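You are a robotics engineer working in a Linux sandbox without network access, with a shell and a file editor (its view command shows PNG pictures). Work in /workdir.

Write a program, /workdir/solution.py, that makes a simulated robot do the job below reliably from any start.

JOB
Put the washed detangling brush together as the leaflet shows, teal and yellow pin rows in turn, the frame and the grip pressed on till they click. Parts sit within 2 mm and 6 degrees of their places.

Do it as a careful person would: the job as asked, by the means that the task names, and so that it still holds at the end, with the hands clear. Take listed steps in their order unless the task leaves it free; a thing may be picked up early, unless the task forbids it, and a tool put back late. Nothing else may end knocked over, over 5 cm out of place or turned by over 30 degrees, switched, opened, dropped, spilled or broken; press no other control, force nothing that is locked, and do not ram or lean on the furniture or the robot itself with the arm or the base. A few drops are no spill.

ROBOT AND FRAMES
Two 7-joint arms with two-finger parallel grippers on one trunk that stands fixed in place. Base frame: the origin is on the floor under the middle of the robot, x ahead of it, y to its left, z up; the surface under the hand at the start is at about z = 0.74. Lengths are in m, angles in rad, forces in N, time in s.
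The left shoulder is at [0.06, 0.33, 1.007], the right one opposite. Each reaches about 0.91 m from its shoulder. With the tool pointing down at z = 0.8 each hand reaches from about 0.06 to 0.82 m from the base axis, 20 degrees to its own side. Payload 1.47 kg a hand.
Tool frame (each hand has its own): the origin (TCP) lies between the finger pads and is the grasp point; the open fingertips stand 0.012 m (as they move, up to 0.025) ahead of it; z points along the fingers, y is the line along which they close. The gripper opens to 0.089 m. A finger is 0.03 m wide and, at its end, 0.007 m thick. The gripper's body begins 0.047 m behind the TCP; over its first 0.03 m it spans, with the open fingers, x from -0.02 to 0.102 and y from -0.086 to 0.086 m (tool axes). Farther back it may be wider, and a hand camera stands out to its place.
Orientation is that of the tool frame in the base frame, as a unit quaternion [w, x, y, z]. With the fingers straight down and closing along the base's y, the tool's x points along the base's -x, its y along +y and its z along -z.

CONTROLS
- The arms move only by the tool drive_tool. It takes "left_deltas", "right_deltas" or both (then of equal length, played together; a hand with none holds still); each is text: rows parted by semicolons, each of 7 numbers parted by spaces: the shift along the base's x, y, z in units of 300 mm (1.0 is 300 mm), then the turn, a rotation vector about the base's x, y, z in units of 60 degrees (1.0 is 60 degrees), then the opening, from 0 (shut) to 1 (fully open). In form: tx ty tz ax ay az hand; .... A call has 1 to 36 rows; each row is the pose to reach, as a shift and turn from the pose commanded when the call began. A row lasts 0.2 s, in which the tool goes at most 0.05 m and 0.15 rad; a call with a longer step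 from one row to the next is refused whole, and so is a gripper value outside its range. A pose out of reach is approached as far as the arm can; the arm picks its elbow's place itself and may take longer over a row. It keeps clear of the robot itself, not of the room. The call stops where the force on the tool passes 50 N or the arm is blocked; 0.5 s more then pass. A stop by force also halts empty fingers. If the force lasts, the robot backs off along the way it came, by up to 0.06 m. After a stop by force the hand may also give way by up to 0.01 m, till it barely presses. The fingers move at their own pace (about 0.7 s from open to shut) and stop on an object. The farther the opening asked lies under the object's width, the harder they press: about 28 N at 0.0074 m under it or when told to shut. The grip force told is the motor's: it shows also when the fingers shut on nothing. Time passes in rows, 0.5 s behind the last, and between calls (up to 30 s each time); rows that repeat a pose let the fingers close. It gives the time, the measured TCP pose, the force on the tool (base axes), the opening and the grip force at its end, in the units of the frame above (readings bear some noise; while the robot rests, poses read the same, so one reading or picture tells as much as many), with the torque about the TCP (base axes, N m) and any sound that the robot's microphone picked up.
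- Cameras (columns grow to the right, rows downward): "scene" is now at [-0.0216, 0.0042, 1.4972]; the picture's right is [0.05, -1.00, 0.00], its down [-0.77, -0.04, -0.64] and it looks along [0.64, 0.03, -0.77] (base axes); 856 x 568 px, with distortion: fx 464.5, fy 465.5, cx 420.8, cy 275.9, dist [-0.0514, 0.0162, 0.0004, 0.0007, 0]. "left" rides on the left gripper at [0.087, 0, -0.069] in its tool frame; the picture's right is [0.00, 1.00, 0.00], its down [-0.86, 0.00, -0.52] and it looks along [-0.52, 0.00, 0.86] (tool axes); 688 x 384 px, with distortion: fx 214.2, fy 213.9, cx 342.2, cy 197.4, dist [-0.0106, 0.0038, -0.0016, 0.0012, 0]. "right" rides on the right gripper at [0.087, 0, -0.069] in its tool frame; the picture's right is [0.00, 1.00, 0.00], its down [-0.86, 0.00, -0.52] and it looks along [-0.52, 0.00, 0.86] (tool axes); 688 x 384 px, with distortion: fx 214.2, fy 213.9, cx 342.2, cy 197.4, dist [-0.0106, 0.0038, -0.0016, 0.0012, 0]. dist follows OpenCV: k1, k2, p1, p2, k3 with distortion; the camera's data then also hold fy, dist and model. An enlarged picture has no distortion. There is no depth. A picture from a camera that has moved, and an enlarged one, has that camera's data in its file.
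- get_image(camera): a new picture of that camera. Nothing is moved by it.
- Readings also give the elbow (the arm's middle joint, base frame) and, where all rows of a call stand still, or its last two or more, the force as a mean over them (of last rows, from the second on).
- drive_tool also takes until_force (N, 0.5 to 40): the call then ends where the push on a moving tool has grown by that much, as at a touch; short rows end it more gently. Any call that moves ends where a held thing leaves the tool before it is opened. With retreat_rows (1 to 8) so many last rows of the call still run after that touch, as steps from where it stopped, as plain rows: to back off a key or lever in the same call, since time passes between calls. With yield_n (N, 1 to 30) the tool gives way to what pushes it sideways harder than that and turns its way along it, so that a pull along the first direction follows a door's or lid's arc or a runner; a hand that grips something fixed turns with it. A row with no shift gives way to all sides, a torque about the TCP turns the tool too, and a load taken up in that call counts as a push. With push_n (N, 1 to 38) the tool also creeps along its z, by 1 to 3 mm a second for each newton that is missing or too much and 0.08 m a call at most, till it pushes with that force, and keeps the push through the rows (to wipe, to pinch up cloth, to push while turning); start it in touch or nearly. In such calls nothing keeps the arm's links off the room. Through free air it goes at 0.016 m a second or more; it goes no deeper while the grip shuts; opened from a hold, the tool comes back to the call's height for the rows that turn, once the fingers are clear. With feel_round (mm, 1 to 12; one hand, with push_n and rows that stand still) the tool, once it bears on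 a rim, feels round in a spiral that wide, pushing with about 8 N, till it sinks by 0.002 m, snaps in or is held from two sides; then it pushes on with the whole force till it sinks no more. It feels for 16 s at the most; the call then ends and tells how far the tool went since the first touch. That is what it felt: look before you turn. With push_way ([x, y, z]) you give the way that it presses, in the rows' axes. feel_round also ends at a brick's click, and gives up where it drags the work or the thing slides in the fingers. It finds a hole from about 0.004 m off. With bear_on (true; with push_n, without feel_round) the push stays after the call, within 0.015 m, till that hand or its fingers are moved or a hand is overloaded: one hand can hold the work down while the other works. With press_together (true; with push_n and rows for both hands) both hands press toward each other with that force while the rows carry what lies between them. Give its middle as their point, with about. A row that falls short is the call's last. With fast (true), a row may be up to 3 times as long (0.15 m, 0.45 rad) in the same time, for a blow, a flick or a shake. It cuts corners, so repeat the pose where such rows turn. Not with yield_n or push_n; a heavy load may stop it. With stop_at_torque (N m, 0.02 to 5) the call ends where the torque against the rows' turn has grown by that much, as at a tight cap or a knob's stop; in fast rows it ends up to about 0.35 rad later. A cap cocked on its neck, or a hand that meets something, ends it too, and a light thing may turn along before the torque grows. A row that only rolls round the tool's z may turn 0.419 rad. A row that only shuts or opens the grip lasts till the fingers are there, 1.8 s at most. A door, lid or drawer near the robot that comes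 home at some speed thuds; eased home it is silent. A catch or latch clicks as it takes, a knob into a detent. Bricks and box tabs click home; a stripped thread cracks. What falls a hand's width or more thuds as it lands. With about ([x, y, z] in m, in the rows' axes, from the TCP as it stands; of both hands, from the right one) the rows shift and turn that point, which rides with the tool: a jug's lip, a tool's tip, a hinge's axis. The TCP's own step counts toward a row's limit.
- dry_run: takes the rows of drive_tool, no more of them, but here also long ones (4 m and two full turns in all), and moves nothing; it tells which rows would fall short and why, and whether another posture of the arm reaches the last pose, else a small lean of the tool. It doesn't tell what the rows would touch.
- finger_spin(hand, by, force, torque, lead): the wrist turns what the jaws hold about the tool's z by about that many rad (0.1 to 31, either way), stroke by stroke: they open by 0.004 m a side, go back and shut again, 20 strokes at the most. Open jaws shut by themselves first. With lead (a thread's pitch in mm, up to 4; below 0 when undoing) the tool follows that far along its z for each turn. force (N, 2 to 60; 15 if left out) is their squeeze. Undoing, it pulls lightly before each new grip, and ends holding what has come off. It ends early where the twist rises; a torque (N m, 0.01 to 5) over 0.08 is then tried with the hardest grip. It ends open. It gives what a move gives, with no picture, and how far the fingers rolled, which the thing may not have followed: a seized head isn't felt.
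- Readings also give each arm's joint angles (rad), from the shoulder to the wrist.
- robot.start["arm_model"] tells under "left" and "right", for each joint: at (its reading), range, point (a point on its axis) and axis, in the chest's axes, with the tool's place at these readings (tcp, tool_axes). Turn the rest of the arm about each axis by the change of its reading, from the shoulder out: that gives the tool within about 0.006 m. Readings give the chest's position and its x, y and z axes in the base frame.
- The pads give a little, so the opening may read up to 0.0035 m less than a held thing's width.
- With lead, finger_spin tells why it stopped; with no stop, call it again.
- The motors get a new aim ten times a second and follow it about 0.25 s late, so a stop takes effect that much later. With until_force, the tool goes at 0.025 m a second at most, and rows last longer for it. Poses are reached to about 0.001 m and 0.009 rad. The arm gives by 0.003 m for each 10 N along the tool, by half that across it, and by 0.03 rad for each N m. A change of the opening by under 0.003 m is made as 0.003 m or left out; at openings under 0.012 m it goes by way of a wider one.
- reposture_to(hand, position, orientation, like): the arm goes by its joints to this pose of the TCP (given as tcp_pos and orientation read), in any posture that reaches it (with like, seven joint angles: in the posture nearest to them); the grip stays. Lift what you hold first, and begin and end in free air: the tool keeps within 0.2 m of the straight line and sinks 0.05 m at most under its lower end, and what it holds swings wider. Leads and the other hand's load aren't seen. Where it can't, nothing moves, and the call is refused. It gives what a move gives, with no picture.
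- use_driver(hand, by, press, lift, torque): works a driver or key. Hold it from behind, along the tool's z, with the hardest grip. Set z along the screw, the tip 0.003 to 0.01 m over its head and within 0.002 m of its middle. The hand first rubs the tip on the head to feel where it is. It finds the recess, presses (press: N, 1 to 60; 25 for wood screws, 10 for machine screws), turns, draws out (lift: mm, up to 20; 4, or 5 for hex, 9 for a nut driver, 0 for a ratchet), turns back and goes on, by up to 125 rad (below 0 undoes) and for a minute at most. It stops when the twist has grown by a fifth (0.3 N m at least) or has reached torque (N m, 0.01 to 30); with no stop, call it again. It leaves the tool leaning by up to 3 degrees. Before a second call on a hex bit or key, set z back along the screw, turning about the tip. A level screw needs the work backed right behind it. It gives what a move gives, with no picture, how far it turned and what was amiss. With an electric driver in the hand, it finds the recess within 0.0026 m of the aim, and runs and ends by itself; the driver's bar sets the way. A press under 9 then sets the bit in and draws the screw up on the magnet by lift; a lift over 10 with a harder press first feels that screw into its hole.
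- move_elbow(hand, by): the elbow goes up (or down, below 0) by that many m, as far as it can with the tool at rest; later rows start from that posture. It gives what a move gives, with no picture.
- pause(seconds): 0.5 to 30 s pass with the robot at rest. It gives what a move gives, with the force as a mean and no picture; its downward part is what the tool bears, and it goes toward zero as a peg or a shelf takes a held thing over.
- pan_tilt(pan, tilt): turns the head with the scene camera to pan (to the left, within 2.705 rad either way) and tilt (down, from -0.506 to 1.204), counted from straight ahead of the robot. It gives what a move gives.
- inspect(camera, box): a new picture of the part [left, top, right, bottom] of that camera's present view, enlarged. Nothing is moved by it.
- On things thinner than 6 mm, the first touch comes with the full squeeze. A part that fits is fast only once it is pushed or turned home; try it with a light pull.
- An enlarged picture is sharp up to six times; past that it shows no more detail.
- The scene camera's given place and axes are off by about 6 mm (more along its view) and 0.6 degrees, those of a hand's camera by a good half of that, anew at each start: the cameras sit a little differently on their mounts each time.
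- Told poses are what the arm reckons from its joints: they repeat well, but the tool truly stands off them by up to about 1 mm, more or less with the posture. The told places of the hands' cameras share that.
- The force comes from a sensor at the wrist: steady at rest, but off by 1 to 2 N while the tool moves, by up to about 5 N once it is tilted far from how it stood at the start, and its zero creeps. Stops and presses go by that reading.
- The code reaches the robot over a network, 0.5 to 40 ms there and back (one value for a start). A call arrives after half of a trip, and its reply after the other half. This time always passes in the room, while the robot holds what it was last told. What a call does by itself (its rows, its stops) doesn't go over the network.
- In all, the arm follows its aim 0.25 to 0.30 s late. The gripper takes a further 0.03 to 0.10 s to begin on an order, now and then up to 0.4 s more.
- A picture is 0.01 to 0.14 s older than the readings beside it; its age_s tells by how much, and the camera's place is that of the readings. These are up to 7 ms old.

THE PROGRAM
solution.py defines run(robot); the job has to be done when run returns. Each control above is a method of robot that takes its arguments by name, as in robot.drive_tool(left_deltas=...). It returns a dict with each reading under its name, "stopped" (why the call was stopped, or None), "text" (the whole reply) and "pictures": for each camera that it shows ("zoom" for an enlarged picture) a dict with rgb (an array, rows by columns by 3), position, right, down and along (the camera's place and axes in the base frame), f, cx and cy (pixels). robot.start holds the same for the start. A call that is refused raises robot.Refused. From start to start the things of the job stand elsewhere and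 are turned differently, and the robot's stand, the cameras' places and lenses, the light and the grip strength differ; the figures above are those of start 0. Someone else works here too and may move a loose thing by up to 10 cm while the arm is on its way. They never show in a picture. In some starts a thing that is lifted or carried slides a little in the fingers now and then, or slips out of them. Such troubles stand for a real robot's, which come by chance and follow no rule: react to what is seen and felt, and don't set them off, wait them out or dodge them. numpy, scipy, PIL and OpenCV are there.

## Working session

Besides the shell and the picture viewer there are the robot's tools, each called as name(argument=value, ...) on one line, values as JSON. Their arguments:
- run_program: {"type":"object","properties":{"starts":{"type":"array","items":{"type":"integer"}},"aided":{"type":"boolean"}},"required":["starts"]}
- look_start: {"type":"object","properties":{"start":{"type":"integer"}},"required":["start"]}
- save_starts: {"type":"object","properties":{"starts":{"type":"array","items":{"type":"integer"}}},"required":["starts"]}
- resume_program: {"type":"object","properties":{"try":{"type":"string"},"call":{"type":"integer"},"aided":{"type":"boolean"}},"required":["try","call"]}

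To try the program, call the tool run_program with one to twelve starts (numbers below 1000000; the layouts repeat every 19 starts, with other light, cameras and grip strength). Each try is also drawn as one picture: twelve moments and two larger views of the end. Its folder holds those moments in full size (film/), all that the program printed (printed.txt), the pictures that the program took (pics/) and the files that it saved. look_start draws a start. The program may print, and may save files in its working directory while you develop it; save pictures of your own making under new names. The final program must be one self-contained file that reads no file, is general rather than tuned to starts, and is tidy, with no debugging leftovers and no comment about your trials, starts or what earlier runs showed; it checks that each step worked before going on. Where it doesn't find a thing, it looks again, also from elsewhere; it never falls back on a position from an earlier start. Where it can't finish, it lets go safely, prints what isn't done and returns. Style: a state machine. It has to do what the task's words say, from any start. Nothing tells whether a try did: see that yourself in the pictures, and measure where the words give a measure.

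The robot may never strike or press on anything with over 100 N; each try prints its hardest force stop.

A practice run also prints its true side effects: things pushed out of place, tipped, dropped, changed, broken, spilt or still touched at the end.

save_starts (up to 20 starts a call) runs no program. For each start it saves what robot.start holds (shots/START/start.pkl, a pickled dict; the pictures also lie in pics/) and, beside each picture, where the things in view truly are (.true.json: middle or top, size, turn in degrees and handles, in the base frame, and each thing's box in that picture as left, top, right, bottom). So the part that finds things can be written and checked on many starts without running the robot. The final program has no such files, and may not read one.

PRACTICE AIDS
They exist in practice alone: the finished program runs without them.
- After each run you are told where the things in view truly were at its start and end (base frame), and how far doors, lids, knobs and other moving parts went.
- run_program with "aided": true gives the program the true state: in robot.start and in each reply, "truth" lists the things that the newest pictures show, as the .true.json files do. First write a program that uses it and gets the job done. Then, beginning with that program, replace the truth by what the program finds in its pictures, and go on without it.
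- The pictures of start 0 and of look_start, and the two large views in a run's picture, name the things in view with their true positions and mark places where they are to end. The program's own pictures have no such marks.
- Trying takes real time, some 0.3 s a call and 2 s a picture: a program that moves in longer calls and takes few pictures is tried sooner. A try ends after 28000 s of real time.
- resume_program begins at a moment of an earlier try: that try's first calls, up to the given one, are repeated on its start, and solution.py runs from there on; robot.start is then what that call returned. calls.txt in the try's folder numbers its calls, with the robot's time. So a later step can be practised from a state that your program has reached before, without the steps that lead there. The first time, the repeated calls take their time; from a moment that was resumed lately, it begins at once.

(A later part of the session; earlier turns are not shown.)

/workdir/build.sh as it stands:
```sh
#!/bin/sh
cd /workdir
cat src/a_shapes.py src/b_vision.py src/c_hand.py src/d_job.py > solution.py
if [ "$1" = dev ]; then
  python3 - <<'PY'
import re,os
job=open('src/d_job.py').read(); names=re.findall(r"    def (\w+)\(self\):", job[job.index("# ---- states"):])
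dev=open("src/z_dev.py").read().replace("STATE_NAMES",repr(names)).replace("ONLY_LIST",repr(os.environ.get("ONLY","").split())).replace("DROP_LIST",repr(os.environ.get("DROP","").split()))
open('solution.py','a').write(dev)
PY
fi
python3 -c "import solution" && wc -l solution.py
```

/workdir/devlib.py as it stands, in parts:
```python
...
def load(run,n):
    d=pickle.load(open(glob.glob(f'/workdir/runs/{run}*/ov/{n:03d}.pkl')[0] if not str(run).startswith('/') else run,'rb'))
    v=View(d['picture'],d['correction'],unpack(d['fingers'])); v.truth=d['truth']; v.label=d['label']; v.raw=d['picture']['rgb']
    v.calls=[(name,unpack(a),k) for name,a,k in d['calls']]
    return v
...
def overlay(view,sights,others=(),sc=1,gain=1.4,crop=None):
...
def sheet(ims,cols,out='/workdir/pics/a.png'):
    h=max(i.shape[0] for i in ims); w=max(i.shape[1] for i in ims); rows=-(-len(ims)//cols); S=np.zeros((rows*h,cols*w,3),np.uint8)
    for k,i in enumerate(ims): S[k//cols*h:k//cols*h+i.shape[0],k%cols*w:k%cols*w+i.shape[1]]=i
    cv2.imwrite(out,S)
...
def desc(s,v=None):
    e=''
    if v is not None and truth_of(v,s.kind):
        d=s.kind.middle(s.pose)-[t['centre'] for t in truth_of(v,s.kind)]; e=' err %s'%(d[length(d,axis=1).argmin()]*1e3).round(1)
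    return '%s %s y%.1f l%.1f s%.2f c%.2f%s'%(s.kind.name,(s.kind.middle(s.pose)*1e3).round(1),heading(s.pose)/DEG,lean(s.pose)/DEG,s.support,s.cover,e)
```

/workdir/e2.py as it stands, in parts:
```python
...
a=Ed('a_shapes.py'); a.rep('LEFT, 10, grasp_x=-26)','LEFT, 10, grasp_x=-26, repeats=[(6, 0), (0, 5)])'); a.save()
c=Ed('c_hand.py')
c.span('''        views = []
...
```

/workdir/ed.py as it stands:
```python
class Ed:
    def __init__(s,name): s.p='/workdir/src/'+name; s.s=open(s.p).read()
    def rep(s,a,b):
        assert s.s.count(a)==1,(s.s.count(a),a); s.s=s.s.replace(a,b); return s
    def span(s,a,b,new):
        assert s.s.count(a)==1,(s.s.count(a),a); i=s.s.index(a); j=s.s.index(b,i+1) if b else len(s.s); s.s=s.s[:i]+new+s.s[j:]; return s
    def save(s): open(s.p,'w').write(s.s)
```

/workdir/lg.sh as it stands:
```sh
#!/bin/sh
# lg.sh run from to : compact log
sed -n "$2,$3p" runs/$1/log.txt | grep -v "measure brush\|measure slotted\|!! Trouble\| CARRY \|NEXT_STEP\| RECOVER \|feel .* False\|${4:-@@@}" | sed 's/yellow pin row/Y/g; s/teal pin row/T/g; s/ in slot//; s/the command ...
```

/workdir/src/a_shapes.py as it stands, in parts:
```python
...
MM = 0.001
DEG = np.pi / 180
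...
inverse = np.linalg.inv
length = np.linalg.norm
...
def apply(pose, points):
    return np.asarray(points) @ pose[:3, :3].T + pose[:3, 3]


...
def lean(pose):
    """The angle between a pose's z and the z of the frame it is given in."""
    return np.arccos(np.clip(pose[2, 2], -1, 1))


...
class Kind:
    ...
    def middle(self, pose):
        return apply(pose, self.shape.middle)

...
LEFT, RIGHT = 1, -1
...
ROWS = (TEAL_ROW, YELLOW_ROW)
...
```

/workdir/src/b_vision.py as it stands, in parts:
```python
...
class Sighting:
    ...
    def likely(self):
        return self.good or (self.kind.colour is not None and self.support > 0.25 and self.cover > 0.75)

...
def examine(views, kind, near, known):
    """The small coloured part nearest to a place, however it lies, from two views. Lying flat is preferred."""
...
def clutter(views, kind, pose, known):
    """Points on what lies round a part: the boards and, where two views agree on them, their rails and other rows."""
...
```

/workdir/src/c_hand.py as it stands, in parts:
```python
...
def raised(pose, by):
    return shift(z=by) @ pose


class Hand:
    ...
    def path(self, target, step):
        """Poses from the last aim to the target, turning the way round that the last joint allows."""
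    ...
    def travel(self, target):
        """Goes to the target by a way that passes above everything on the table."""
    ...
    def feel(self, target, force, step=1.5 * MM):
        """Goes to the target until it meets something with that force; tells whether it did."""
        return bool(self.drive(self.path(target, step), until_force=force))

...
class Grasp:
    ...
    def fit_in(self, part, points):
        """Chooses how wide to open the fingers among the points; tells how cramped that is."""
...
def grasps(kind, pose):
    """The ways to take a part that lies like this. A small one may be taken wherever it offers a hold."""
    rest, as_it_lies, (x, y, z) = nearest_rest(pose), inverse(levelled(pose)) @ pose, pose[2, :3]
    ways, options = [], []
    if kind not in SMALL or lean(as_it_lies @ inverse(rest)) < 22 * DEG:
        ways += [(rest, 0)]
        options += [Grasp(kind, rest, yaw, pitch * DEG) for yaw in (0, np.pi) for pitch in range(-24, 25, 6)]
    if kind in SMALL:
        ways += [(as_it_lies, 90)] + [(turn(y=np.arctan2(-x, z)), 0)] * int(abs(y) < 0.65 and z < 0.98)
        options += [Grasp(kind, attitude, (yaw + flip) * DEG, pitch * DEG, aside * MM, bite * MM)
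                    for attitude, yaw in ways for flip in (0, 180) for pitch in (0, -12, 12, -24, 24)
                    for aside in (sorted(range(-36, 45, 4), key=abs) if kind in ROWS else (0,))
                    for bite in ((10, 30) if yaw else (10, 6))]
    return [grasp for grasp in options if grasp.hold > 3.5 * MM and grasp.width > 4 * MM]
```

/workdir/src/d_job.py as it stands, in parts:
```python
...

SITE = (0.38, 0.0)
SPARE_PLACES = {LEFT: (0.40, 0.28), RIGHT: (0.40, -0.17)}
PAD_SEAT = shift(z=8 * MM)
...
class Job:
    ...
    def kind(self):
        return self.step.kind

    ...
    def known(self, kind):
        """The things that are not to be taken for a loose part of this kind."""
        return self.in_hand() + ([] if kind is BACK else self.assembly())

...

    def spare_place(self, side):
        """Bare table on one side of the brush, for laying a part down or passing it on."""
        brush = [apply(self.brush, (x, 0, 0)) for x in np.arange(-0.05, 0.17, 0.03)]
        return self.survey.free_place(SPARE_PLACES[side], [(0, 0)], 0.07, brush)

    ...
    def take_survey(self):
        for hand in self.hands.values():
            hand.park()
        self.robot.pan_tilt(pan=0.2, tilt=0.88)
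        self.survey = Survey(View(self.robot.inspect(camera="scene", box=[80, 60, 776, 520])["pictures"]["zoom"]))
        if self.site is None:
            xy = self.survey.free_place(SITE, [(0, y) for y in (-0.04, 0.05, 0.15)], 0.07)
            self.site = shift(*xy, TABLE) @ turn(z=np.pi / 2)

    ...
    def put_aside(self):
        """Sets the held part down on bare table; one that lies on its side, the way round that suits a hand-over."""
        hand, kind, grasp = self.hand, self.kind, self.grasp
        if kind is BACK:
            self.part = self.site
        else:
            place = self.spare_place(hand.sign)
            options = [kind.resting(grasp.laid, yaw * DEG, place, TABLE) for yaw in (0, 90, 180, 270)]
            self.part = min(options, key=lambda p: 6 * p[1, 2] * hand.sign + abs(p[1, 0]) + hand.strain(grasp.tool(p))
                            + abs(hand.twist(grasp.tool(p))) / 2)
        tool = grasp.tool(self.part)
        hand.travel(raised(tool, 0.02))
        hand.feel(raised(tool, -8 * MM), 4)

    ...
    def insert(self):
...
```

```bash
cd /workdir && grep -h "^ *v1[4-9] \|^ *v2[0-2] " runs/027_start32/log.txt | cut -c1-110 | head -8; grep "measure teal\|measure yellow" runs/027_start32/log.txt | awk 'NR%6==0' | cut -c7-112 | head -24; grep -c . runs/027_start32/log.txt; sed -n 232,256p runs/027_start32/log.txt | cut -c1-120
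```

```text
      v14 measure brush back [359.3  56.  744.4] y90.1 l0.5 s0.81 c1.00 err [ 0.3 -1.  -3.6] tilt 0
      v15 measure brush back [359.1  56.3 743.6] y90.5 l0.5 s0.81 c1.00 err [ 0.1 -0.7 -4.4] tilt 0
      v16 measure brush back [359.3  56.7 744.4] y90.4 l0.2 s0.79 c1.00 err [ 0.3 -0.3 -3.6] tilt 0
      v17 detect brush back [360.6  55.2 749. ] y89.6 l0.9 s0.57 c1.00 err [ 1.6 -1.8  1. ] tilt 0
      v18 measure brush back [360.6  54.8 749.6] y89.8 l0.4 s0.68 c1.00 err [ 1.6 -2.2  1.6] tilt 0
      v19 measure brush back [359.6  58.1 749. ] y90.0 l0.1 s0.64 c1.00 err [0.6 1.1 1. ] tilt 0
      v20 measure brush back [359.2  58.  748.5] y90.1 l0.5 s0.74 c1.00 err [0.2 1.  0.5] tilt 0
      v21 measure brush back [356.9  56.7 747.8] y89.6 l0.5 s0.85 c1.00 err [-2.1 -0.3 -0.2] tilt 0
v44 measure teal pin row [313.9 -16.5 751.3] y174.6 l87.5 s0.89 c1.00 err [-0.1 -0.5  0.3] tilt 89
v50 measure teal pin row [312.3 -16.  750. ] y174.8 l88.4 s0.76 c0.95 err [-0.7 -1.   1. ] tilt 94
v62 measure teal pin row [363.8 -35.5 805.8] y-179.3 l0.7 s0.88 c1.00 err [ 1.8 -0.5  3.8] tilt 1
v76 measure teal pin row [362.6  -8.4 804.7] y0.7 l1.6 s0.89 c1.00 err [-0.4 -0.4  0.7] tilt 1
v97 measure teal pin row [304.5 -25.6 746.6] y-20.2 l58.4 s0.25 c0.87 err [-2.5 -0.6  4.6] tilt 91 BAD
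v125 measure teal pin row [304.2 -26.7 747.4] y-16.3 l67.3 s0.44 c0.80 err [-2.8 -1.7  5.4] tilt 91 BAD
v145 measure teal pin row [363.6  16.7 804.6] y-178.8 l0.5 s0.90 c0.97 err [ 0.6 -0.3  0.6] tilt 1
v156 measure teal pin row [398.5 280.9 832.2] y-178.9 l45.0 s0.86 c0.96 err [ 1.5 -0.1  1.2] tilt 45
v163 measure teal pin row [364.5  41.1 781. ] y0.6 l0.3 s0.79 c1.00 err [-1.5 -1.9  3. ] tilt 1
v180 measure yellow pin row [367.1 -21.9 804.8] y179.5 l2.1 s0.93 c1.00 err [2.1 0.1 3.8] tilt 0
v201 measure yellow pin row [ 349.4 -166.4  750.4] y-178.7 l29.7 s0.53 c0.57 err [-0.6 -2.4 -0.6] tilt 30
v216 measure yellow pin row [364.4   4.2 800.1] y179.2 l0.2 s0.85 c1.00 err [ 1.4 -0.8  2.1] tilt 4
v227 measure teal pin row [365.2  14.8 779.9] y179.2 l0.2 s0.87 c0.99 err [ 0.2 -2.2 -0.1] tilt 0
630
      grasp right upright w5 room 9.0 pitch 0 held [ 8.  -0.  43.6] awk 0.0 way 0 hold 8.5
      feel right 6N -> False short [0.2 0.  0.1] gap 22.8
      v82 measure teal pin row [496.5  16.6 764.6] y-1.8 l0.5 s0.71 c0.98 err [-0.5 -0.4  1.6] tilt 0
      feel right 6N -> False short [-0.3 -0.3 -0.4] gap 22.8
  516 c347 CARRY [teal pin row in slot 5] try 0 right gap 4.4
      >> DROP u=0.89 at [356.2   8.5 832.3]
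  522 c352 RECOVER [teal pin row in slot 5] try 1 right gap 0.0
  522 c352 LET_GO [teal pin row in slot 5] try 1 right gap 0.0
  524 c354 FIND [teal pin row in slot 5] try 2 right gap 3.9
      v83 measure brush back [361.4  58.3 746.5] y90.8 l0.2 s0.55 c0.97 err [-0.6 -0.7 -1.5] tilt 0
      v86 examine teal pin row [304.3 -23.8 748.2] y-16.1 l57.7 s0.38 c0.84 err [-2.7  1.2  6.2] tilt 91 BAD
  532 c361 PICK [teal pin row in slot 5] try 2 right gap 88.8
      grasp right other w5 room 9.0 pitch 0 held [19.8 -0.  47.6] awk 1.6 way 0 hold 7.6
      feel right 6N -> False short [ 0.4 -0.1  0. ] gap 22.8
      v87 measure teal pin row [305.4 -24.2 747.1] y-15.8 l58.1 s0.24 c0.85 err [-1.6  0.8  5.1] tilt 91 BAD
  548 c365 FIND [teal pin row in slot 5] try 3 right gap 22.8
      v88 measure brush back [362.6  57.  747.6] y90.9 l0.3 s0.53 c0.97 err [ 0.6 -2.  -0.4] tilt 0
      v91 examine teal pin row [303.9 -21.7 750.3] y-19.7 l77.1 s0.34 c0.85 err [-3.1  3.3  8.3] tilt 91 BAD
  558 c374 PICK [teal pin row in slot 5] try 3 right gap 88.8
      grasp right other w37 room 1.5 pitch 0 held [14.3  1.3 13.4] awk 0.0 way 98 hold 3.9
      feel right 6N -> False short [-0.1 -0.2 -0. ] gap 40.5
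      v92 measure teal pin row [304.3 -21.5 750.6] y-19.5 l76.9 s0.24 c0.68 err [-2.7  3.5  8.6] tilt 91 BAD
  571 c378 FIND [teal pin row in slot 5] try 4 right gap 40.5
      v93 measure brush back [362.9  56.8 745.9] y90.9 l0.3 s0.60 c1.00 err [ 0.9 -2.2 -2.1] tilt 0
      v96 examine teal pin row [304.7 -24.9 746.9] y-20.2 l58.0 s0.36 c0.84 err [-2.3  0.1  4.9] tilt 91 BAD
```

```bash
cd /workdir && python3 - <<'E'
from ed import Ed
Ed('b_vision.py').rep("self.support > 0.25 and self.cover > 0.75","self.support > 0.2 and self.cover > 0.75").save()
e=Ed('d_job.py')
e.rep("SITE = (0.38, 0.0)\nSPARE_PLACES = {LEFT: (0.40, 0.28), RIGHT: (0.40, -0.17)}","SITE = (0.45, 0.0)\nSPARE_PLACES = {LEFT: (0.43, 0.28), RIGHT: (0.43, -0.17)}")
e.rep("for y in (-0.04, 0.05, 0.15)], 0.07)","for y in (-0.04, 0.05, 0.15)], 0.06)")
e.rep("def spare_place(self, side):","def spare_place(self, side, avoid=()):")
e.rep("[(0, 0)], 0.07, brush)","[(0, 0)], 0.07, [*brush, *avoid])")
e.rep("place = self.spare_place(hand.sign)","place = self.spare_place(hand.sign, [kind.middle(self.part)])")
e.save()
E
./build.sh dev
```

```text
1883 solution.py
```

run_program(starts=[39,22,28,33,35,36], aided=true)

```text
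start 39: the program ran to its end; ended at 557 s after 379 calls; force stops 0; side effects: none; picture: runs/028_start39/film.png
truly, at the start (base frame, m): brush back middle [0.595, 0.171, 0.748], turned 164.0 degrees; slotted pad middle [0.402, 0.268, 0.75], turned -95.0 degrees; long pin row middle [0.494, -0.114, 0.763], turned -93.0 degrees; short pin row middle [0.594, -0.12, 0.76], turned -93.0 degrees; long pin row middle [0.491, -0.169, 0.763], turned -93.0 degrees; short pin row middle [0.591, -0.175, 0.76], turned -93.0 degrees; long pin row middle [0.488, -0.224, 0.763], turned -93.0 degrees; short pin row middle [0.588, -0.23, 0.76], turned -93.0 degrees; long pin row middle [0.485, -0.279, 0.763], turned -93.0 degrees; grey frame middle [0.587, 0.376, 0.759], turned -89.0 degrees; handle grip middle [0.714, 0.379, 0.755], turned 31.0 degrees; parts board middle [0.579, -0.209, 0.747], turned -93.0 degrees; parts board middle [0.576, 0.406, 0.747], turned -89.0 degrees; leaflet middle [0.878, 0.098, 0.873], turned -91.0 degrees
truly, at the end (base frame, m): brush back middle [0.397, 0.063, 0.747], turned 90.0 degrees; slotted pad middle [0.397, 0.009, 0.753], turned -90.0 degrees; long pin row middle [0.397, 0.022, 0.766], turned -90.0 degrees; short pin row middle [0.397, -0.017, 0.763], turned -90.0 degrees; long pin row middle [0.397, -0.004, 0.766], turned -90.0 degrees; short pin row middle [0.397, 0.009, 0.763], turned -90.0 degrees; long pin row middle [0.397, -0.03, 0.766], turned -90.0 degrees; short pin row middle [0.397, 0.035, 0.763], turned -90.0 degrees; long pin row middle [0.397, 0.048, 0.766], turned -90.0 degrees; grey frame middle [0.397, 0.009, 0.76], turned 90.0 degrees; handle grip middle [0.397, 0.122, 0.756],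 turned 90.0 degrees; parts board middle [0.576, 0.406, 0.747], turned -89.0 degrees; parts board middle [0.579, -0.21, 0.747], turned -93.0 degrees

start 22: the program ran to its end; ended at 1009 s after 632 calls; force stops 1, the hardest at 50 N; side effects: none; picture: runs/028_start22/film.png
truly, at the start (base frame, m): brush back middle [0.646, 0.066, 0.748], turned -62.0 degrees; slotted pad middle [0.512, 0.388, 0.753], turned 45.0 degrees; long pin row middle [0.57, -0.119, 0.763], turned -88.0 degrees; short pin row middle [0.669, -0.116, 0.76], turned -88.0 degrees; long pin row middle [0.571, -0.174, 0.763], turned -88.0 degrees; short pin row middle [0.671, -0.171, 0.76], turned -88.0 degrees; long pin row middle [0.573, -0.229, 0.763], turned -88.0 degrees; short pin row middle [0.673, -0.226, 0.76], turned -88.0 degrees; long pin row middle [0.575, -0.284, 0.763], turned -88.0 degrees; grey frame middle [0.652, 0.315, 0.759], turned -88.0 degrees; handle grip middle [0.727, 0.347, 0.755], turned -33.0 degrees; parts board middle [0.662, -0.206, 0.747], turned -88.0 degrees; parts board middle [0.641, 0.345, 0.747], turned -88.0 degrees
truly, at the end (base frame, m): brush back middle [0.464, 0.042, 0.747], turned 106.0 degrees; slotted pad middle [0.479, -0.01, 0.753], turned -74.0 degrees; long pin row middle [0.476, 0.003, 0.766], turned -74.0 degrees; short pin row middle [0.487, -0.035, 0.763], turned 106.0 degrees; long pin row middle [0.483, -0.022, 0.766], turned -74.0 degrees; short pin row middle [0.48, -0.01, 0.763], turned -74.0 degrees; long pin row middle [0.49, -0.047, 0.766], turned -74.0 degrees; short pin row middle [0.472, 0.015, 0.763], turned -74.0 degrees; long pin row middle [0.469, 0.028, 0.766], turned -74.0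 degrees; grey frame middle [0.479, -0.01, 0.76], turned -74.0 degrees; handle grip middle [0.448, 0.099, 0.756], turned -74.0 degrees; parts board middle [0.644, 0.344, 0.747], turned -89.0 degrees; parts board middle [0.646, -0.195, 0.747], turned -83.0 degrees

start 28: the program ran to its end; ended at 575 s after 391 calls; force stops 0; side effects: none; picture: runs/028_start28/film.png
truly, at the start (base frame, m): brush back middle [0.622, 0.189, 0.748], turned 161.0 degrees; slotted pad middle [0.551, 0.38, 0.753], turned -114.0 degrees; long pin row middle [0.623, 0.005, 0.763], turned -93.0 degrees; short pin row middle [0.723, 0.0, 0.76], turned -93.0 degrees; long pin row middle [0.621, -0.05, 0.763], turned -93.0 degrees; short pin row middle [0.721, -0.055, 0.76], turned -93.0 degrees; long pin row middle [0.618, -0.105, 0.763], turned -93.0 degrees; short pin row middle [0.718, -0.11, 0.76], turned -93.0 degrees; long pin row middle [0.616, -0.16, 0.763], turned -93.0 degrees; grey frame middle [0.694, 0.469, 0.759], turned -87.0 degrees; handle grip middle [0.793, 0.43, 0.755], turned 168.0 degrees; parts board middle [0.709, -0.09, 0.747], turned -93.0 degrees
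truly, at the end (base frame, m): brush back middle [0.454, 0.056, 0.747], turned 90.0 degrees; slotted pad middle [0.454, 0.002, 0.753], turned 90.0 degrees; long pin row middle [0.454, 0.041, 0.766], turned -90.0 degrees; short pin row middle [0.454, -0.024, 0.763], turned -90.0 degrees; long pin row middle [0.454, 0.016, 0.766], turned -90.0 degrees; short pin row middle [0.454, 0.002, 0.763], turned -90.0 degrees; long pin row middle [0.454, -0.011, 0.766], turned -90.0 degrees; short pin row middle [0.454, 0.028, 0.763], turned -90.0 degrees; long pin row middle [0.454, -0.037, 0.766], turned -90.0 degrees; grey frame middle [0.454, 0.003, 0.76], turned 90.0 degrees; handle grip middle [0.454, 0.116, 0.756], turned 90.0 degrees; parts board middle [0.683, 0.498, 0.747], turned -87.0 degrees

start 33: the program ran to its end; ended at 680 s after 455 calls; force stops 0; side effects: none; picture: runs/028_start33/film.png
truly, at the start (base frame, m): brush back middle [0.665, 0.067, 0.748], turned 29.0 degrees; slotted pad middle [0.515, 0.355, 0.753], turned -170.0 degrees; long pin row middle [0.576, -0.125, 0.763], turned -96.0 degrees; short pin row middle [0.675, -0.135, 0.76], turned -96.0 degrees; long pin row middle [0.57, -0.18, 0.763], turned -96.0 degrees; short pin row middle [0.67, -0.19, 0.76], turned -96.0 degrees; long pin row middle [0.565, -0.235, 0.763], turned -96.0 degrees; short pin row middle [0.665, -0.244, 0.76], turned -96.0 degrees; long pin row middle [0.56, -0.29, 0.763], turned -96.0 degrees; grey frame middle [0.66, 0.377, 0.759], turned -86.0 degrees; handle grip middle [0.729, 0.403, 0.755], turned 75.0 degrees; parts board middle [0.657, -0.224, 0.747], turned -96.0 degrees
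truly, at the end (base frame, m): brush back middle [0.455, 0.062, 0.747], turned 90.0 degrees; slotted pad middle [0.455, 0.009, 0.753], turned 90.0 degrees; long pin row middle [0.455, 0.048, 0.766], turned -90.0 degrees; short pin row middle [0.455, 0.035, 0.763], turned -90.0 degrees; long pin row middle [0.455, 0.022, 0.766], turned -90.0 degrees; short pin row middle [0.455, 0.009, 0.763], turned -91.0 degrees; long pin row middle [0.455, -0.03, 0.766], turned -90.0 degrees; short pin row middle [0.455, -0.017, 0.763], turned -90.0 degrees; long pin row middle [0.455, -0.004, 0.766], turned -90.0 degrees; grey frame middle [0.455, 0.009, 0.76], turned 90.0 degrees; handle grip middle [0.455, 0.122, 0.756], turned 90.0 degrees; parts board middle [0.649, 0.408, 0.747], turned -86.0 degrees; parts board middle [0.657, -0.224, 0.747], turned -96.0 degrees

start 35: the program ran to its end; ended at 526 s after 365 calls; force stops 0; side effects: none; picture: runs/028_start35/film.png
truly, at the start (base frame, m): brush back middle [0.669, 0.052, 0.748], turned -172.0 degrees; slotted pad middle [0.549, 0.323, 0.751], turned 100.0 degrees; long pin row middle [0.608, -0.158, 0.763], turned -95.0 degrees; short pin row middle [0.707, -0.166, 0.76], turned -95.0 degrees; long pin row middle [0.603, -0.213, 0.763], turned -95.0 degrees; short pin row middle [0.703, -0.221, 0.76], turned -95.0 degrees; long pin row middle [0.598, -0.267, 0.763], turned -95.0 degrees; short pin row middle [0.698, -0.276, 0.76], turned -95.0 degrees; long pin row middle [0.594, -0.322, 0.763], turned -95.0 degrees; grey frame middle [0.725, 0.295, 0.759], turned -90.0 degrees; handle grip middle [0.661, 0.288, 0.755], turned -68.0 degrees; parts board middle [0.69, -0.255,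 0.747], turned -95.0 degrees; parts board middle [0.715, 0.325, 0.747], turned -90.0 degrees
truly, at the end (base frame, m): brush back middle [0.456, 0.058, 0.747], turned 90.0 degrees; slotted pad middle [0.456, 0.004, 0.753], turned 90.0 degrees; long pin row middle [0.456, 0.043, 0.766], turned -90.0 degrees; short pin row middle [0.456, -0.021, 0.763], turned -90.0 degrees; long pin row middle [0.456, 0.018, 0.766], turned -90.0 degrees; short pin row middle [0.456, 0.004, 0.763], turned -90.0 degrees; long pin row middle [0.456, -0.008, 0.766], turned -90.0 degrees; short pin row middle [0.456, 0.03, 0.763], turned -90.0 degrees; long pin row middle [0.456, -0.035, 0.766], turned -90.0 degrees; grey frame middle [0.456, 0.004, 0.76], turned -90.0 degrees; handle grip middle [0.457, 0.117, 0.756], turned 90.0 degrees; parts board middle [0.715, 0.326, 0.747], turned -90.0 degrees; parts board middle [0.69, -0.254, 0.747], turned -95.0 degrees; folded teal t-shirt middle [0.553, 0.746, 0.769], turned -89.0 degrees

start 36: the program ran to its end; ended at 731 s after 518 calls; force stops 4, the hardest at 50 N; side effects: none; picture: runs/028_start36/film.png
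truly, at the start (base frame, m): brush back middle [0.613, 0.022, 0.748], turned 102.0 degrees; slotted pad middle [0.466, 0.257, 0.753], turned -133.0 degrees; long pin row middle [0.517, -0.163, 0.763], turned -98.0 degrees; short pin row middle [0.616, -0.177, 0.76], turned -98.0 degrees; long pin row middle [0.51, -0.218, 0.763], turned -98.0 degrees; short pin row middle [0.609, -0.232, 0.76], turned -98.0 degrees; long pin row middle [0.502, -0.272, 0.763], turned -98.0 degrees; short pin row middle [0.601, -0.286, 0.76], turned -98.0 degrees; long pin row middle [0.495, -0.327, 0.763], turned -98.0 degrees; grey frame middle [0.606, 0.342, 0.759], turned -85.0 degrees; handle grip middle [0.664, 0.356, 0.755], turned -104.0 degrees; parts board middle [0.594, -0.265, 0.747], turned -98.0 degrees; parts board middle [0.593, 0.371, 0.747], turned -85.0 degrees
truly, at the end (base frame, m): brush back middle [0.456, 0.05, 0.747], turned 90.0 degrees; slotted pad middle [0.455, -0.003, 0.753], turned 90.0 degrees; long pin row middle [0.455, 0.035, 0.766], turned -90.0 degrees; short pin row middle [0.455, -0.029, 0.763], turned -90.0 degrees; long pin row middle [0.455, -0.042, 0.766], turned 90.0 degrees; short pin row middle [0.456, -0.003, 0.763], turned -90.0 degrees; long pin row middle [0.456, -0.016, 0.766], turned -90.0 degrees; short pin row middle [0.455, 0.023, 0.763], turned -90.0 degrees; long pin row middle [0.455, 0.01, 0.766], turned -90.0 degrees; grey frame middle [0.456, -0.003, 0.76], turned -90.0 degrees; handle grip middle [0.456, 0.11, 0.756], turned 90.0 degrees; parts board middle [0.593, 0.371, 0.747], turned -85.0 degrees; parts board middle [0.594, -0.265, 0.747], turned -98.0 degrees; folded teal t-shirt middle [0.453, 0.746, 0.769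], turned -89.0 degrees
```

```bash
cd /workdir && python3 seq.py 028 j
```

```text
== 028_start22 t 1003 snaps 2 END todo [] JUDGE ['frame pressed on off [ 0.2 -0.4  1. ] tilt 0'] ELBOW (-0.535
  br L1 p w60 lay SLIP LG p w60 lay cal
  te1 L77 p w5 SLIP LG ex0 p w5 al in ck
  ye2 L203 p w5 al SLIP LG ex89 p w42 LG ex89 p w42 lay SLIP LG ex88 p w42 HO al in ck
  ye4 L275 ex- ex0 p w5 al in ck
  gr L372 p w69 HO al SLIP LG ex63 p w70 NUDGE !50N ex56 p w70 NUDGE ex84 p w16 lay SLIP LG ex179 p w14 lay ex90 p w69 HO al FIND_BRUSH al in ck ck
== 028_start28 t 570 snaps 2 END todo [] JUDGE ['frame pressed on off [0.  0.7 1. ] tilt 0'] ELBOW (-0.432
  gr L298 p w16 lay ex90 p w69 HO al in ck ck
== 028_start33 t 674 snaps 2 END todo [] JUDGE ['frame pressed on off [0.  0.7 1. ] tilt 0'] ELBOW (-0.533
  ye4 L208 p w5 al SLIP LG ex0 p w5 SLIP LG ex0 p w5 al in ck
  fr L296 p w60 al SLIP LG p w60 al in ck ck
  gr L342 p w69 lay ex90 p w69 HO al in ck ck
== 028_start35 t 520 snaps 2 END todo [] JUDGE ['frame pressed on off [ 0.  -0.3  1. ] tilt 0'] ELBOW (-0.519

== 028_start36 t 725 snaps 2 END todo [] JUDGE ['frame pressed on off [0.  0.7 1. ] tilt 0'] ELBOW (-0.557
  te1 L62 p w5 al SLIP LG ex0 p w5 SLIP LG ex0 p w5 al lay !OutOfReach_the_right_h al lay !50N lay !50N al lay !OutOfReach_the_right_h al lay !OutOfReach_the_right_h lay !50N al lay !OutOfReach_the_right_h al lay !50N lay ex89 p w42 HO al in ck
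== 028_start39 t 552 snaps 2 END todo [] JUDGE ['frame pressed on off [ 0.  -0.3  1. ] tilt 0'] ELBOW (-0.431
  te7 L145 ex0 p w5 al in ck
```

```bash
cd /workdir && ./lg.sh 028_start36 62 150
```

```text
 143 c98 FIND [T 1] try 0 L gap 88.9
 v28 detect T [509. -218.4 763.5] y172.5 l3.0 s0.60 c1.00 err [-1. -0.4 0.5] tilt 0
 v28 detect T [489.7 -332. 763.5] y167.1 l1.3 s0.65 c0.91 err [-5.3 -5. 0.5] tilt 0
 v28 detect T [502. -272.5 763.5] y171.9 l0.3 s0.66 c0.85 err [-0. -0.5 0.5] tilt 0
 v28 detect T [517. -163.2 763.5] y172.0 l0.8 s0.53 c0.98 err [-0. -0.2 0.5] tilt 0
 151 c105 PICK [T 1] try 0 R gap 88.9
 grasp R upright w5 room 9.0 pitch 0 held [8. 0. 43.6] awk 0.0 way 0 hold 8.5
 v29 detect T [509.9 -218.4 763.6] y172.0 l0.3 s0.69 c0.98 err [-0.1 -0.4 0.6] tilt 0
 v29 detect T [502.4 -273. 763.5] y171.9 l0.2 s0.67 c0.85 err [0.4 -1. 0.5] tilt 0
 v29 detect T [517.5 -163.8 763.6] y172.3 l0.2 s0.65 c0.85 err [0.5 -0.8 0.6] tilt 0
 grasp R upright w5 room 9.0 pitch 0 held [8. 0. 43.6] awk 0.0 way 0 hold 8.5
 v30 measure T [509.9 -218.3 764.3] y172.1 l0.6 s0.83 c1.00 err [-0.1 -0.3 1.3] tilt 0
 163 c113 ALIGN [T 1] try 0 R gap 4.3
 >> row 5 (right hand): the held thing L the tool; 
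 166 c115 LET_GO [T 1] try 1 R gap 0.0
 168 c117 FIND [T 1] try 2 R gap 3.9
 v34 examine T [476.8 -115.4 763.7] y-4.2 l0.2 s0.65 c0.96 err [-0.2 -0.4 0.7] tilt 0
 176 c125 PICK [T 1] try 2 R gap 88.9
 grasp R upright w5 room 9.0 pitch 0 held [8. -0. 43.6] awk 0.0 way 0 hold 8.5
 v35 measure T [476.7 -115.4 763.8] y-4.2 l0.2 s0.93 c1.00 err [-0.3 -0.4 0.8] tilt 0
 >> row 5 (right hand): the held thing L the tool; 
 197 c132 LET_GO [T 1] try 3 R gap 0.0
 199 c134 FIND [T 1] try 4 R gap 3.9
 v38 examine T [465.7 -114.9 763.7] y-5.2 l0.3 s0.69 c0.97 err [-0.3 0.1 0.7] tilt 0
 208 c142 PICK [T 1] try 4 R gap 88.9
 grasp R upright w5 room 9.0 pitch 0 held [8. -0. 43.6] awk 0.0 way 0 hold 8.5
 v39 measure T [465.8 -115. 763.8] y-5.2 l0.2 s0.92 c1.00 err [-0.2 -0. 0.8] tilt 0
 227 c149 ALIGN [T 1] try 4 R gap 3.9
 v40 measure T [448.3 -45.4 803.8] y-0.3 l0.6 s0.16 c0.26 err [22.3 0.6 15.8] tilt 54 BAD
 v40 measure T [450.1 -46. 801.7] y0.1 l2.9 s0.19 c0.23 err [24.1 -0. 13.7] tilt 54 BAD
 230 c153 LAY_DOWN [T 1] try 4 R gap 3.9
 !! OutOfReach the R hand does not get there
 236 c159 ALIGN [T 1] try 5 R gap 4.3
 v41 measure T [448.3 -46.4 804.5] y0.3 l0.0 s0.11 c0.28 err [19.3 -1.4 15.5] tilt 62 BAD
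 v41 measure T [449.7 -46.4 805.3] y0.3 l1.7 s0.16 c0.26 err [20.7 -1.4 16.3] tilt 62 BAD
 241 c164 LAY_DOWN [T 1] try 5 R gap 4.3
 >> row 3 (right hand): the force on the tool passed its limit at 50 N (the readings are from after the stop); 
 246 c168 LAY_DOWN [T 1] try 6 R gap 4.3
 >> row 3 (right hand): the force on the tool passed its limit at 50 N (the readings are from after the stop); 
 250 c172 ALIGN [T 1] try 7 R gap 4.3
 v42 measure T [448.8 -46.3 803.7] y0.0 l0.4 s0.10 c0.22 err [20.8 -0.3 14.7] tilt 61 BAD
 v42 measure T [449.8 -46.2 805.1] y-0.1 l0.7 s0.11 c0.28 err [21.8 -0.2 16.1] tilt 61 BAD
 254 c176 LAY_DOWN [T 1] try 7 R gap 4.3
 !! OutOfReach the R hand does not get there
 260 c182 ALIGN [T 1] try 8 R gap 4.3
 v43 measure T [448.5 -46.1 803.9] y0.2 l0.2 s0.13 c0.28 err [19.5 -1.1 14.9] tilt 65 BAD
 v43 measure T [449.1 -46.1 804.3] y0.5 l3.5 s0.14 c0.27 err [20.1 -1.1 15.3] tilt 65 BAD
 264 c187 LAY_DOWN [T 1] try 8 R gap 4.3
 !! OutOfReach the R hand does not get there
 270 c193 LAY_DOWN [T 1] try 9 R gap 4.3
 >> row 3 (right hand): the force on the tool passed its limit at 50 N (the readings are from after the stop); 
 276 c198 ALIGN [T 1] try 10 R gap 4.3
 v44 measure T [446.8 -45.9 804.9] y0.1 l0.7 s0.15 c0.35 err [16.8 -1.9 14.9] tilt 70 BAD
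 v44 measure T [447.5 -45.9 805.5] y0.1 l1.2 s0.14 c0.33 err [17.5 -1.9 15.5] tilt 70 BAD
 280 c203 LAY_DOWN [T 1] try 10 R gap 4.3
 !! OutOfReach the R hand does not get there
```

```bash
cd /workdir && ./lg.sh 028_start22 372 520
```

```text
 686 c456 FIND [grip pressed in] try 0 L gap 88.8
 v114 detect handle grip [727.1 345.8 754.8] y-32.6 l91.0 s0.90 c0.99 err [0.1 -1.2 -0.2] tilt 90
 695 c463 PICK [grip pressed in] try 0 L gap 88.8
 grasp L passable w69 room 9.0 pitch 0 held [8. 0. 11.2] awk 0.0 way 0 hold 14.1
 v115 detect handle grip [726.3 346.5 754. ] y-33.2 l92.0 s0.90 c0.99 err [-0.7 -0.5 -1. ] tilt 90
 grasp L passable w69 room 9.0 pitch 0 held [8. 0. 10.5] awk 0.0 way 0 hold 14.1
 v116 measure handle grip [726.6 346.3 754.9] y-33.1 l91.5 s0.86 c0.99 err [-0.4 -0.7 -0.1] tilt 90
 711 c471 HAND_OVER [grip pressed in] try 0 L gap 69.1
 v117 measure handle grip [412.4 280.2 827.6] y0.4 l48.1 s0.75 c0.98 err [-2.6 -0.8 -1.4] tilt 45
 v117 measure handle grip [413. 288. 820.8] y0.6 l139.7 s0.56 c0.92 err [-2. 7. -8.2] tilt 45
 v117 measure handle grip [413.8 281.8 825.6] y0.4 l136.8 s0.57 c0.95 err [-1.2 0.8 -3.4] tilt 45
 v117 measure handle grip [415.3 280. 829.2] y0.0 l47.0 s0.56 c0.85 err [0.3 -1. 0.2] tilt 45
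 733 c484 ALIGN [grip pressed in] try 0 R gap 13.1
 >> row 18 (right hand): the held thing L the tool; 
 738 c485 LET_GO [grip pressed in] try 1 R gap 0.0
 740 c487 FIND [grip pressed in] try 2 R gap 4.0
 v121 examine handle grip [450.7 113.7 761.6] y88.3 l63.1 s0.89 c1.00 err [-0.3 -1.3 0.6] tilt 63
 754 c498 PICK [grip pressed in] try 2 L gap 88.3
 grasp L other w70 room 4.0 pitch 0 held [-7.1 0.2 9.4] awk 0.0 way 69 hold 10.1
 754 c498 NUDGE [grip pressed in] try 2 L gap 88.3
 feel L 4N -> True short [0.5 -0.4 13.8] gap 0.0
 >> row 9 (left hand): the force on the tool passed its limit at 50 N (the readings are from after the stop); 
 778 c505 FIND [grip pressed in] try 3 L gap 0.0
 v125 examine handle grip [485. 92.1 761.3] y86.8 l56.1 s0.77 c1.00 err [0. -0.9 0.3] tilt 56
 790 c516 PICK [grip pressed in] try 3 L gap 88.8
 grasp L other w70 room 4.0 pitch -24 held [-7.3 0.3 18.4] awk 1.4 way 22 hold 6.3
 790 c516 NUDGE [grip pressed in] try 3 L gap 88.8
 feel L 4N -> True short [0.3 0. 15. ] gap 0.0
 815 c523 FIND [grip pressed in] try 4 L gap 0.0
 v129 examine handle grip [448.3 86.9 761.1] y103.3 l84.8 s0.95 c1.00 err [-0.7 -1.1 0.1] tilt 85
 827 c534 PICK [grip pressed in] try 4 L gap 88.8
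 grasp L other w16 room 9.0 pitch 0 held [-0. 8. 21.7] awk 0.0 way 0 hold 7.1
 v130 measure handle grip [448.4 86.7 761.4] y103.4 l84.8 s0.96 c0.95 err [-0.6 -1.3 0.4] tilt 85
 851 c542 LAY_DOWN [grip pressed in] try 4 L gap 16.0
 >> row 4 (left hand): the held thing L the tool; 
 853 c544 LET_GO [grip pressed in] try 5 L gap 0.0
 855 c546 FIND [grip pressed in] try 6 L gap 4.0
 v134 examine handle grip [445.3 93.8 756.1] y106.0 l179.1 s0.71 c1.00 err [-0.7 -1.2 0.1] tilt 180
 866 c556 PICK [grip pressed in] try 6 L gap 88.8
 grasp L other w14 room 9.0 pitch 0 held [-0. -0. 17.] awk 0.0 way 0 hold 6.7
 v135 measure handle grip [445.2 94.2 756.1] y105.9 l178.7 s0.83 c0.99 err [-0.8 -0.8 0.1] tilt 180
 890 c564 LAY_DOWN [grip pressed in] try 6 L gap 13.1
 feel L 4N -> True short [-0.1 0.2 6.8] gap 13.1
 902 c570 FIND [grip pressed in] try 7 L gap 33.3
 v138 examine handle grip [413.1 288.3 746.8] y0.6 l90.7 s0.74 c1.00 err [-0.9 -0.7 -0.2] tilt 90
 912 c580 PICK [grip pressed in] try 7 L gap 88.8
 grasp L passable w69 room 9.0 pitch 0 held [8. -0. 15.5] awk 0.0 way 0 hold 10.0
 v139 measure handle grip [412.9 287.9 746.8] y0.6 l90.9 s0.90 c0.99 err [-1.1 -1.1 -0.2] tilt 90
 935 c588 HAND_OVER [grip pressed in] try 7 L gap 69.1
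 v140 measure handle grip [412.6 279.2 828.1] y0.2 l47.3 s0.75 c0.97 err [-1.4 -0.8 -0.9] tilt 45
 v140 measure handle grip [413.3 286.1 822. ] y0.2 l140.4 s0.56 c0.91 err [-0.7 6.1 -7. ] tilt 45
 v140 measure handle grip [412.8 281.1 826.4] y0.4 l137.0 s0.49 c0.97 err [-1.2 1.1 -2.6] tilt 45
 v140 measure handle grip [415.6 279.1 830.2] y-0.2 l44.4 s0.48 c0.81 err [1.6 -0.9 1.2] tilt 45
 956 c599 ALIGN [grip pressed in] try 7 R gap 13.1
 v141 measure handle grip [449.9 119.6 793.6] y89.6 l0.8 s0.74 c0.98 err [-0.1 -1.4 -0.4] tilt 3
 v141 measure handle grip [449.9 119.8 793.7] y89.6 l1.0 s0.74 c0.98 err [-0.1 -1.2 -0.3] tilt 3
 962 c602 FIND_BRUSH [grip pressed in] try 7 R gap 13.1
 v143 detect brush back [453.1 50.2 740. ] y107.8 l2.6 s0.66 c0.83 err [-8.9 13.2 -8. ] tilt 0
 966 c606 ALIGN [grip pressed in] try 8 R gap 13.1
 v144 measure handle grip [434.3 107.1 794. ] y107.7 l0.8 s0.72 c0.98 err [-0.7 -1.9 -1. ] tilt 2
 v144 measure handle grip [434.3 107.2 794.6] y107.6 l2.0 s0.72 c0.97 err [-0.7 -1.8 -0.4] tilt 2
 v145 measure handle grip [443.1 98. 767.9] y106.9 l0.3 s0.73 c0.99 err [-0.9 -1. -0.1] tilt 1
 v145 measure handle grip [443. 98.4 768.6] y106.9 l0.4 s0.73 c0.98 err [-1. -0.6 0.6] tilt 1
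 973 c611 INSERT [grip pressed in] try 8 R gap 13.1
 980 c615 CHECK [grip pressed in] try 8 R gap 25.3
 v146 measure handle grip [443.8 94.6 757.3] y106.2 l0.6 s0.89 c1.00 err [-0.2 -0.4 0.3] tilt 0
 984 c619 PRESS [grip pressed in] try 8 R gap 88.8
 >> heard: snap
 999 c625 CHECK [grip pressed in] try 8 R gap 0.0
 v147 measure handle grip [446.9 98.1 756.6] y106.4 l0.3 s0.90 c1.00 err [-1.1 -0.9 0.6] tilt 0
 1003 c629 PRESS [grip pressed in] try 8 R gap 88.8
JUDGE ['frame pressed on off [0.2 -0.4 1. ] tilt 0']
END todo []
ELBOW (-0.535, 3, 'find brush back ')
cpu 204
```

```bash
cd /workdir; cat t19.py; cat > /tmp/t.py <<'E'
import sys; sys.path.insert(0,'/workdir')
from devlib import *
run,n='028_start22',121
v=load('/workdir/runs/%s/ov/%03d.pkl'%(run,n),n); u=load('/workdir/runs/%s/ov/%03d.pkl'%(run,n-1),n-1)
name,a,k=[c for c in v.calls if c[0]=='examine'][0]; kind,near,known=a
s=examine([u,v],*a)[0]; print(desc(s,v))
ob=clutter([u,v],kind,s.pose,known); print(len(ob), ob.min(0) if len(ob) else '', ob.max(0) if len(ob) else '')
P=np.vstack([ob,*[apply(p,sh.points) for sh,p in known]]); P=P[length(P-kind.middle(s.pose),axis=1)<0.07]
print('back',known[0][1][:3,3],lean(known[0][1])/DEG)
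for g in grasps(kind,s.pose):
    c=g.fit_in(s.pose,P); print('w%.0f pitch %.0f bite %.1f hold %.1f room %.1f cramped %.1f'%(g.width*1e3,g.pitch/DEG,g.bite*1e3,g.hold*1e3,g.room*1e3,c))
sheet([overlay(w,[s],known) for w in (u,v)],2)
E
python3 /tmp/t.py
```

```text
from devlib import *
import types
def case(run,n):
    v=load('/workdir/runs/%s/ov/%03d.pkl'%(run,n),n); u=load('/workdir/runs/%s/ov/%03d.pkl'%(run,n-1),n-1)
    name,a,k=[c for c in v.calls if c[0]=='examine'][0]
    key='/tmp/ex_%s_%d.pkl'%(run,n)
    try: first,pose=pickle.load(open(key,'rb'))
    except FileNotFoundError:
        r=examine([u,v],*a); first,pose=0,(r[0].pose if r else None); pickle.dump((first,pose),open(key,'wb'))
    return u,v,a[0],pose,a[2]
def job_for(kind,pose,known,obstacles):
    j=Job.__new__(Job); j.todo=[Step(kind,np.eye(4),'')]; j.part=pose; j.obstacles=obstacles; j.assembly=lambda without=None:known
    j.survey=types.SimpleNamespace(overreach=lambda p:0); j.hands={}
    for s in (LEFT,RIGHT):
        h=Hand.__new__(Hand); h.sign=s; h.side='LR'[s<0]; h.shoulder=np.array([0.06,0.33*s,1.007]); h.pose=shift(0.5,0.4*s,1.07); j.hands[s]=h
    return j
def top(kind,pose,known,obst,grasp,size=300):
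    c=kind.middle(pose); im=np.full((size,size,3),255,np.uint8); k=size/0.14
    def px(P): P=np.atleast_2d(P); return np.c_[size/2-(P[:,1]-c[1])*k,size/2-(P[:,0]-c[0])*k].astype(int)
    floor=kind.corners(pose)[:,2].min()
    for p,z in zip(px(obst),obst[:,2]): cv2.circle(im,tuple(map(int,p)),1,(0,0,220) if z>BOARD else (170,170,170),-1)
    for sh,T in known:
        for p in px(apply(T,sh.points)): cv2.circle(im,tuple(map(int,p)),0,(200,0,200),-1)
    for p in px(apply(pose,kind.shape.points)): cv2.circle(im,tuple(map(int,p)),0,(120,120,0),-1)
    T=grasp.tool(pose)
    for s in (-1,1):
        y=grasp.opening/2; R=[(x,s*yy,tip_reach(grasp.width)) for x,yy in ((-.015,y),(.015,y),(.015,y+.007),(-.015,y+.007))]
        cv2.polylines(im,[px(apply(T,R))],True,(0,0,0),1)
    return im
if __name__=='__main__':
    ims=[]
    for arg in sys.argv[1:]:
        run,sel=arg.split(':')
        for n in map(int,sel.split(',')):
            u,v,kind,pose,known=case(run,n)
            if pose is None: continue
            obst=clutter([u,v],kind,pose,known) if 'clutter' in globals() else bumps(u,kind,pose)
            j=job_for(kind,pose,known,obst); t0=time.process_time(); h,g=j.choose_grasp()
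            im=top(kind,pose,known,obst,g,240)
            cv2.putText(im,'%s:%d l%.0f %s w%.0f p%.0f h%.0f%s'%(run[-2:],n,lean(pose)/DEG,h.side,g.width*1e3,g.pitch/DEG,g.hold*1e3,' U'*int(g.upright)+' P'*int(g.passable)),(2,12),0,0.42,(0,0,0),1,cv2.LINE_AA); ims.append(im)
    sheet(ims,5); print('choose %.1fs'%(time.process_time()-t0))
handle grip [450.7 113.7 761.6] y88.3 l63.1 s0.89 c1.00 err [-0.3 -1.3  0.6]
0  
back [0.45 0.01 0.74] 0.4752498459649841
w70 pitch 0 bite 23.7 hold 10.1 room 4.0 cramped 8.8
w70 pitch -12 bite 20.6 hold 7.5 room 4.0 cramped 7.7
w70 pitch 12 bite 20.6 hold 9.9 room 4.0 cramped 8.0
w70 pitch -24 bite 17.6 hold 4.3 room 4.0 cramped 6.2
w70 pitch 24 bite 17.6 hold 8.5 room 4.0 cramped 6.7
w70 pitch 0 bite 23.7 hold 10.1 room 4.0 cramped 8.8
w70 pitch -12 bite 20.6 hold 9.9 room 4.0 cramped 8.0
w70 pitch 12 bite 20.6 hold 7.5 room 4.0 cramped 7.7
w70 pitch -24 bite 17.6 hold 8.5 room 4.0 cramped 6.7
w70 pitch 24 bite 17.6 hold 4.3 room 4.0 cramped 6.2
```

View /workdir/pics/a.png

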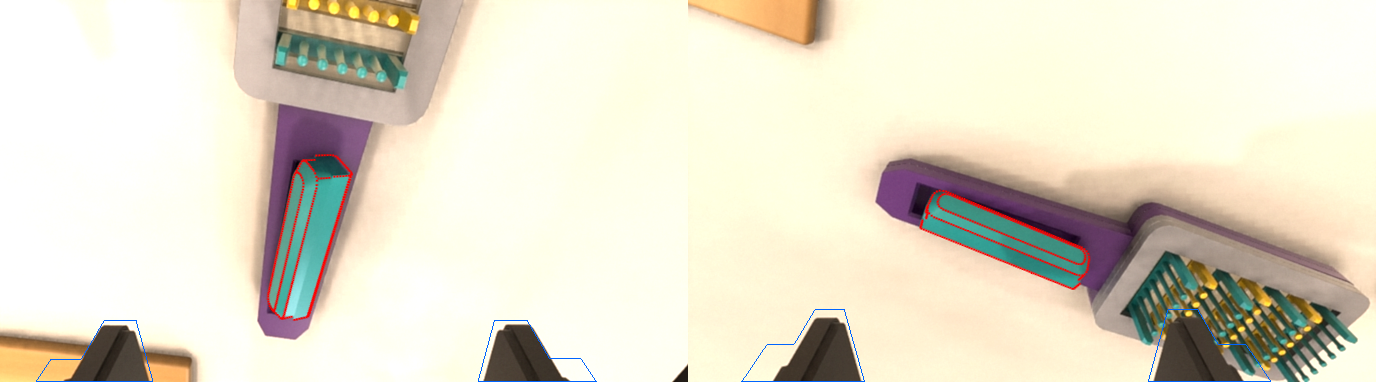

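```bash
cd /workdir && python3 - <<'E'
from ed import Ed
e=Ed('c_hand.py')
e.rep("lean(as_it_lies @ inverse(rest)) < 22 * DEG:","lean(as_it_lies @ inverse(rest)) < (22 if kind in ROWS else 36) * DEG:")
e.rep("for bite in ((10, 30) if yaw else (10, 6))]","for bite in ((10, 15, 30) if yaw else (10, 6))]")
e.save()
e=Ed('d_job.py')
e.rep("""        hand.travel(raised(tool, 0.02))
        hand.feel(raised(tool, -8 * MM), 4)""","""        hand.travel(raised(tool, 0.06))
        if not hand.feel(raised(tool, 0.012), 4, 4 * MM):
            hand.feel(raised(tool, -8 * MM), 4)""")
e.save()
E
python3 t19.py 028_start22:121,125,129,134,138 027_start34:98,107,111 027_start32:86,200,204,224 027_start41:34,64,68
```

```text
choose 0.2s
```

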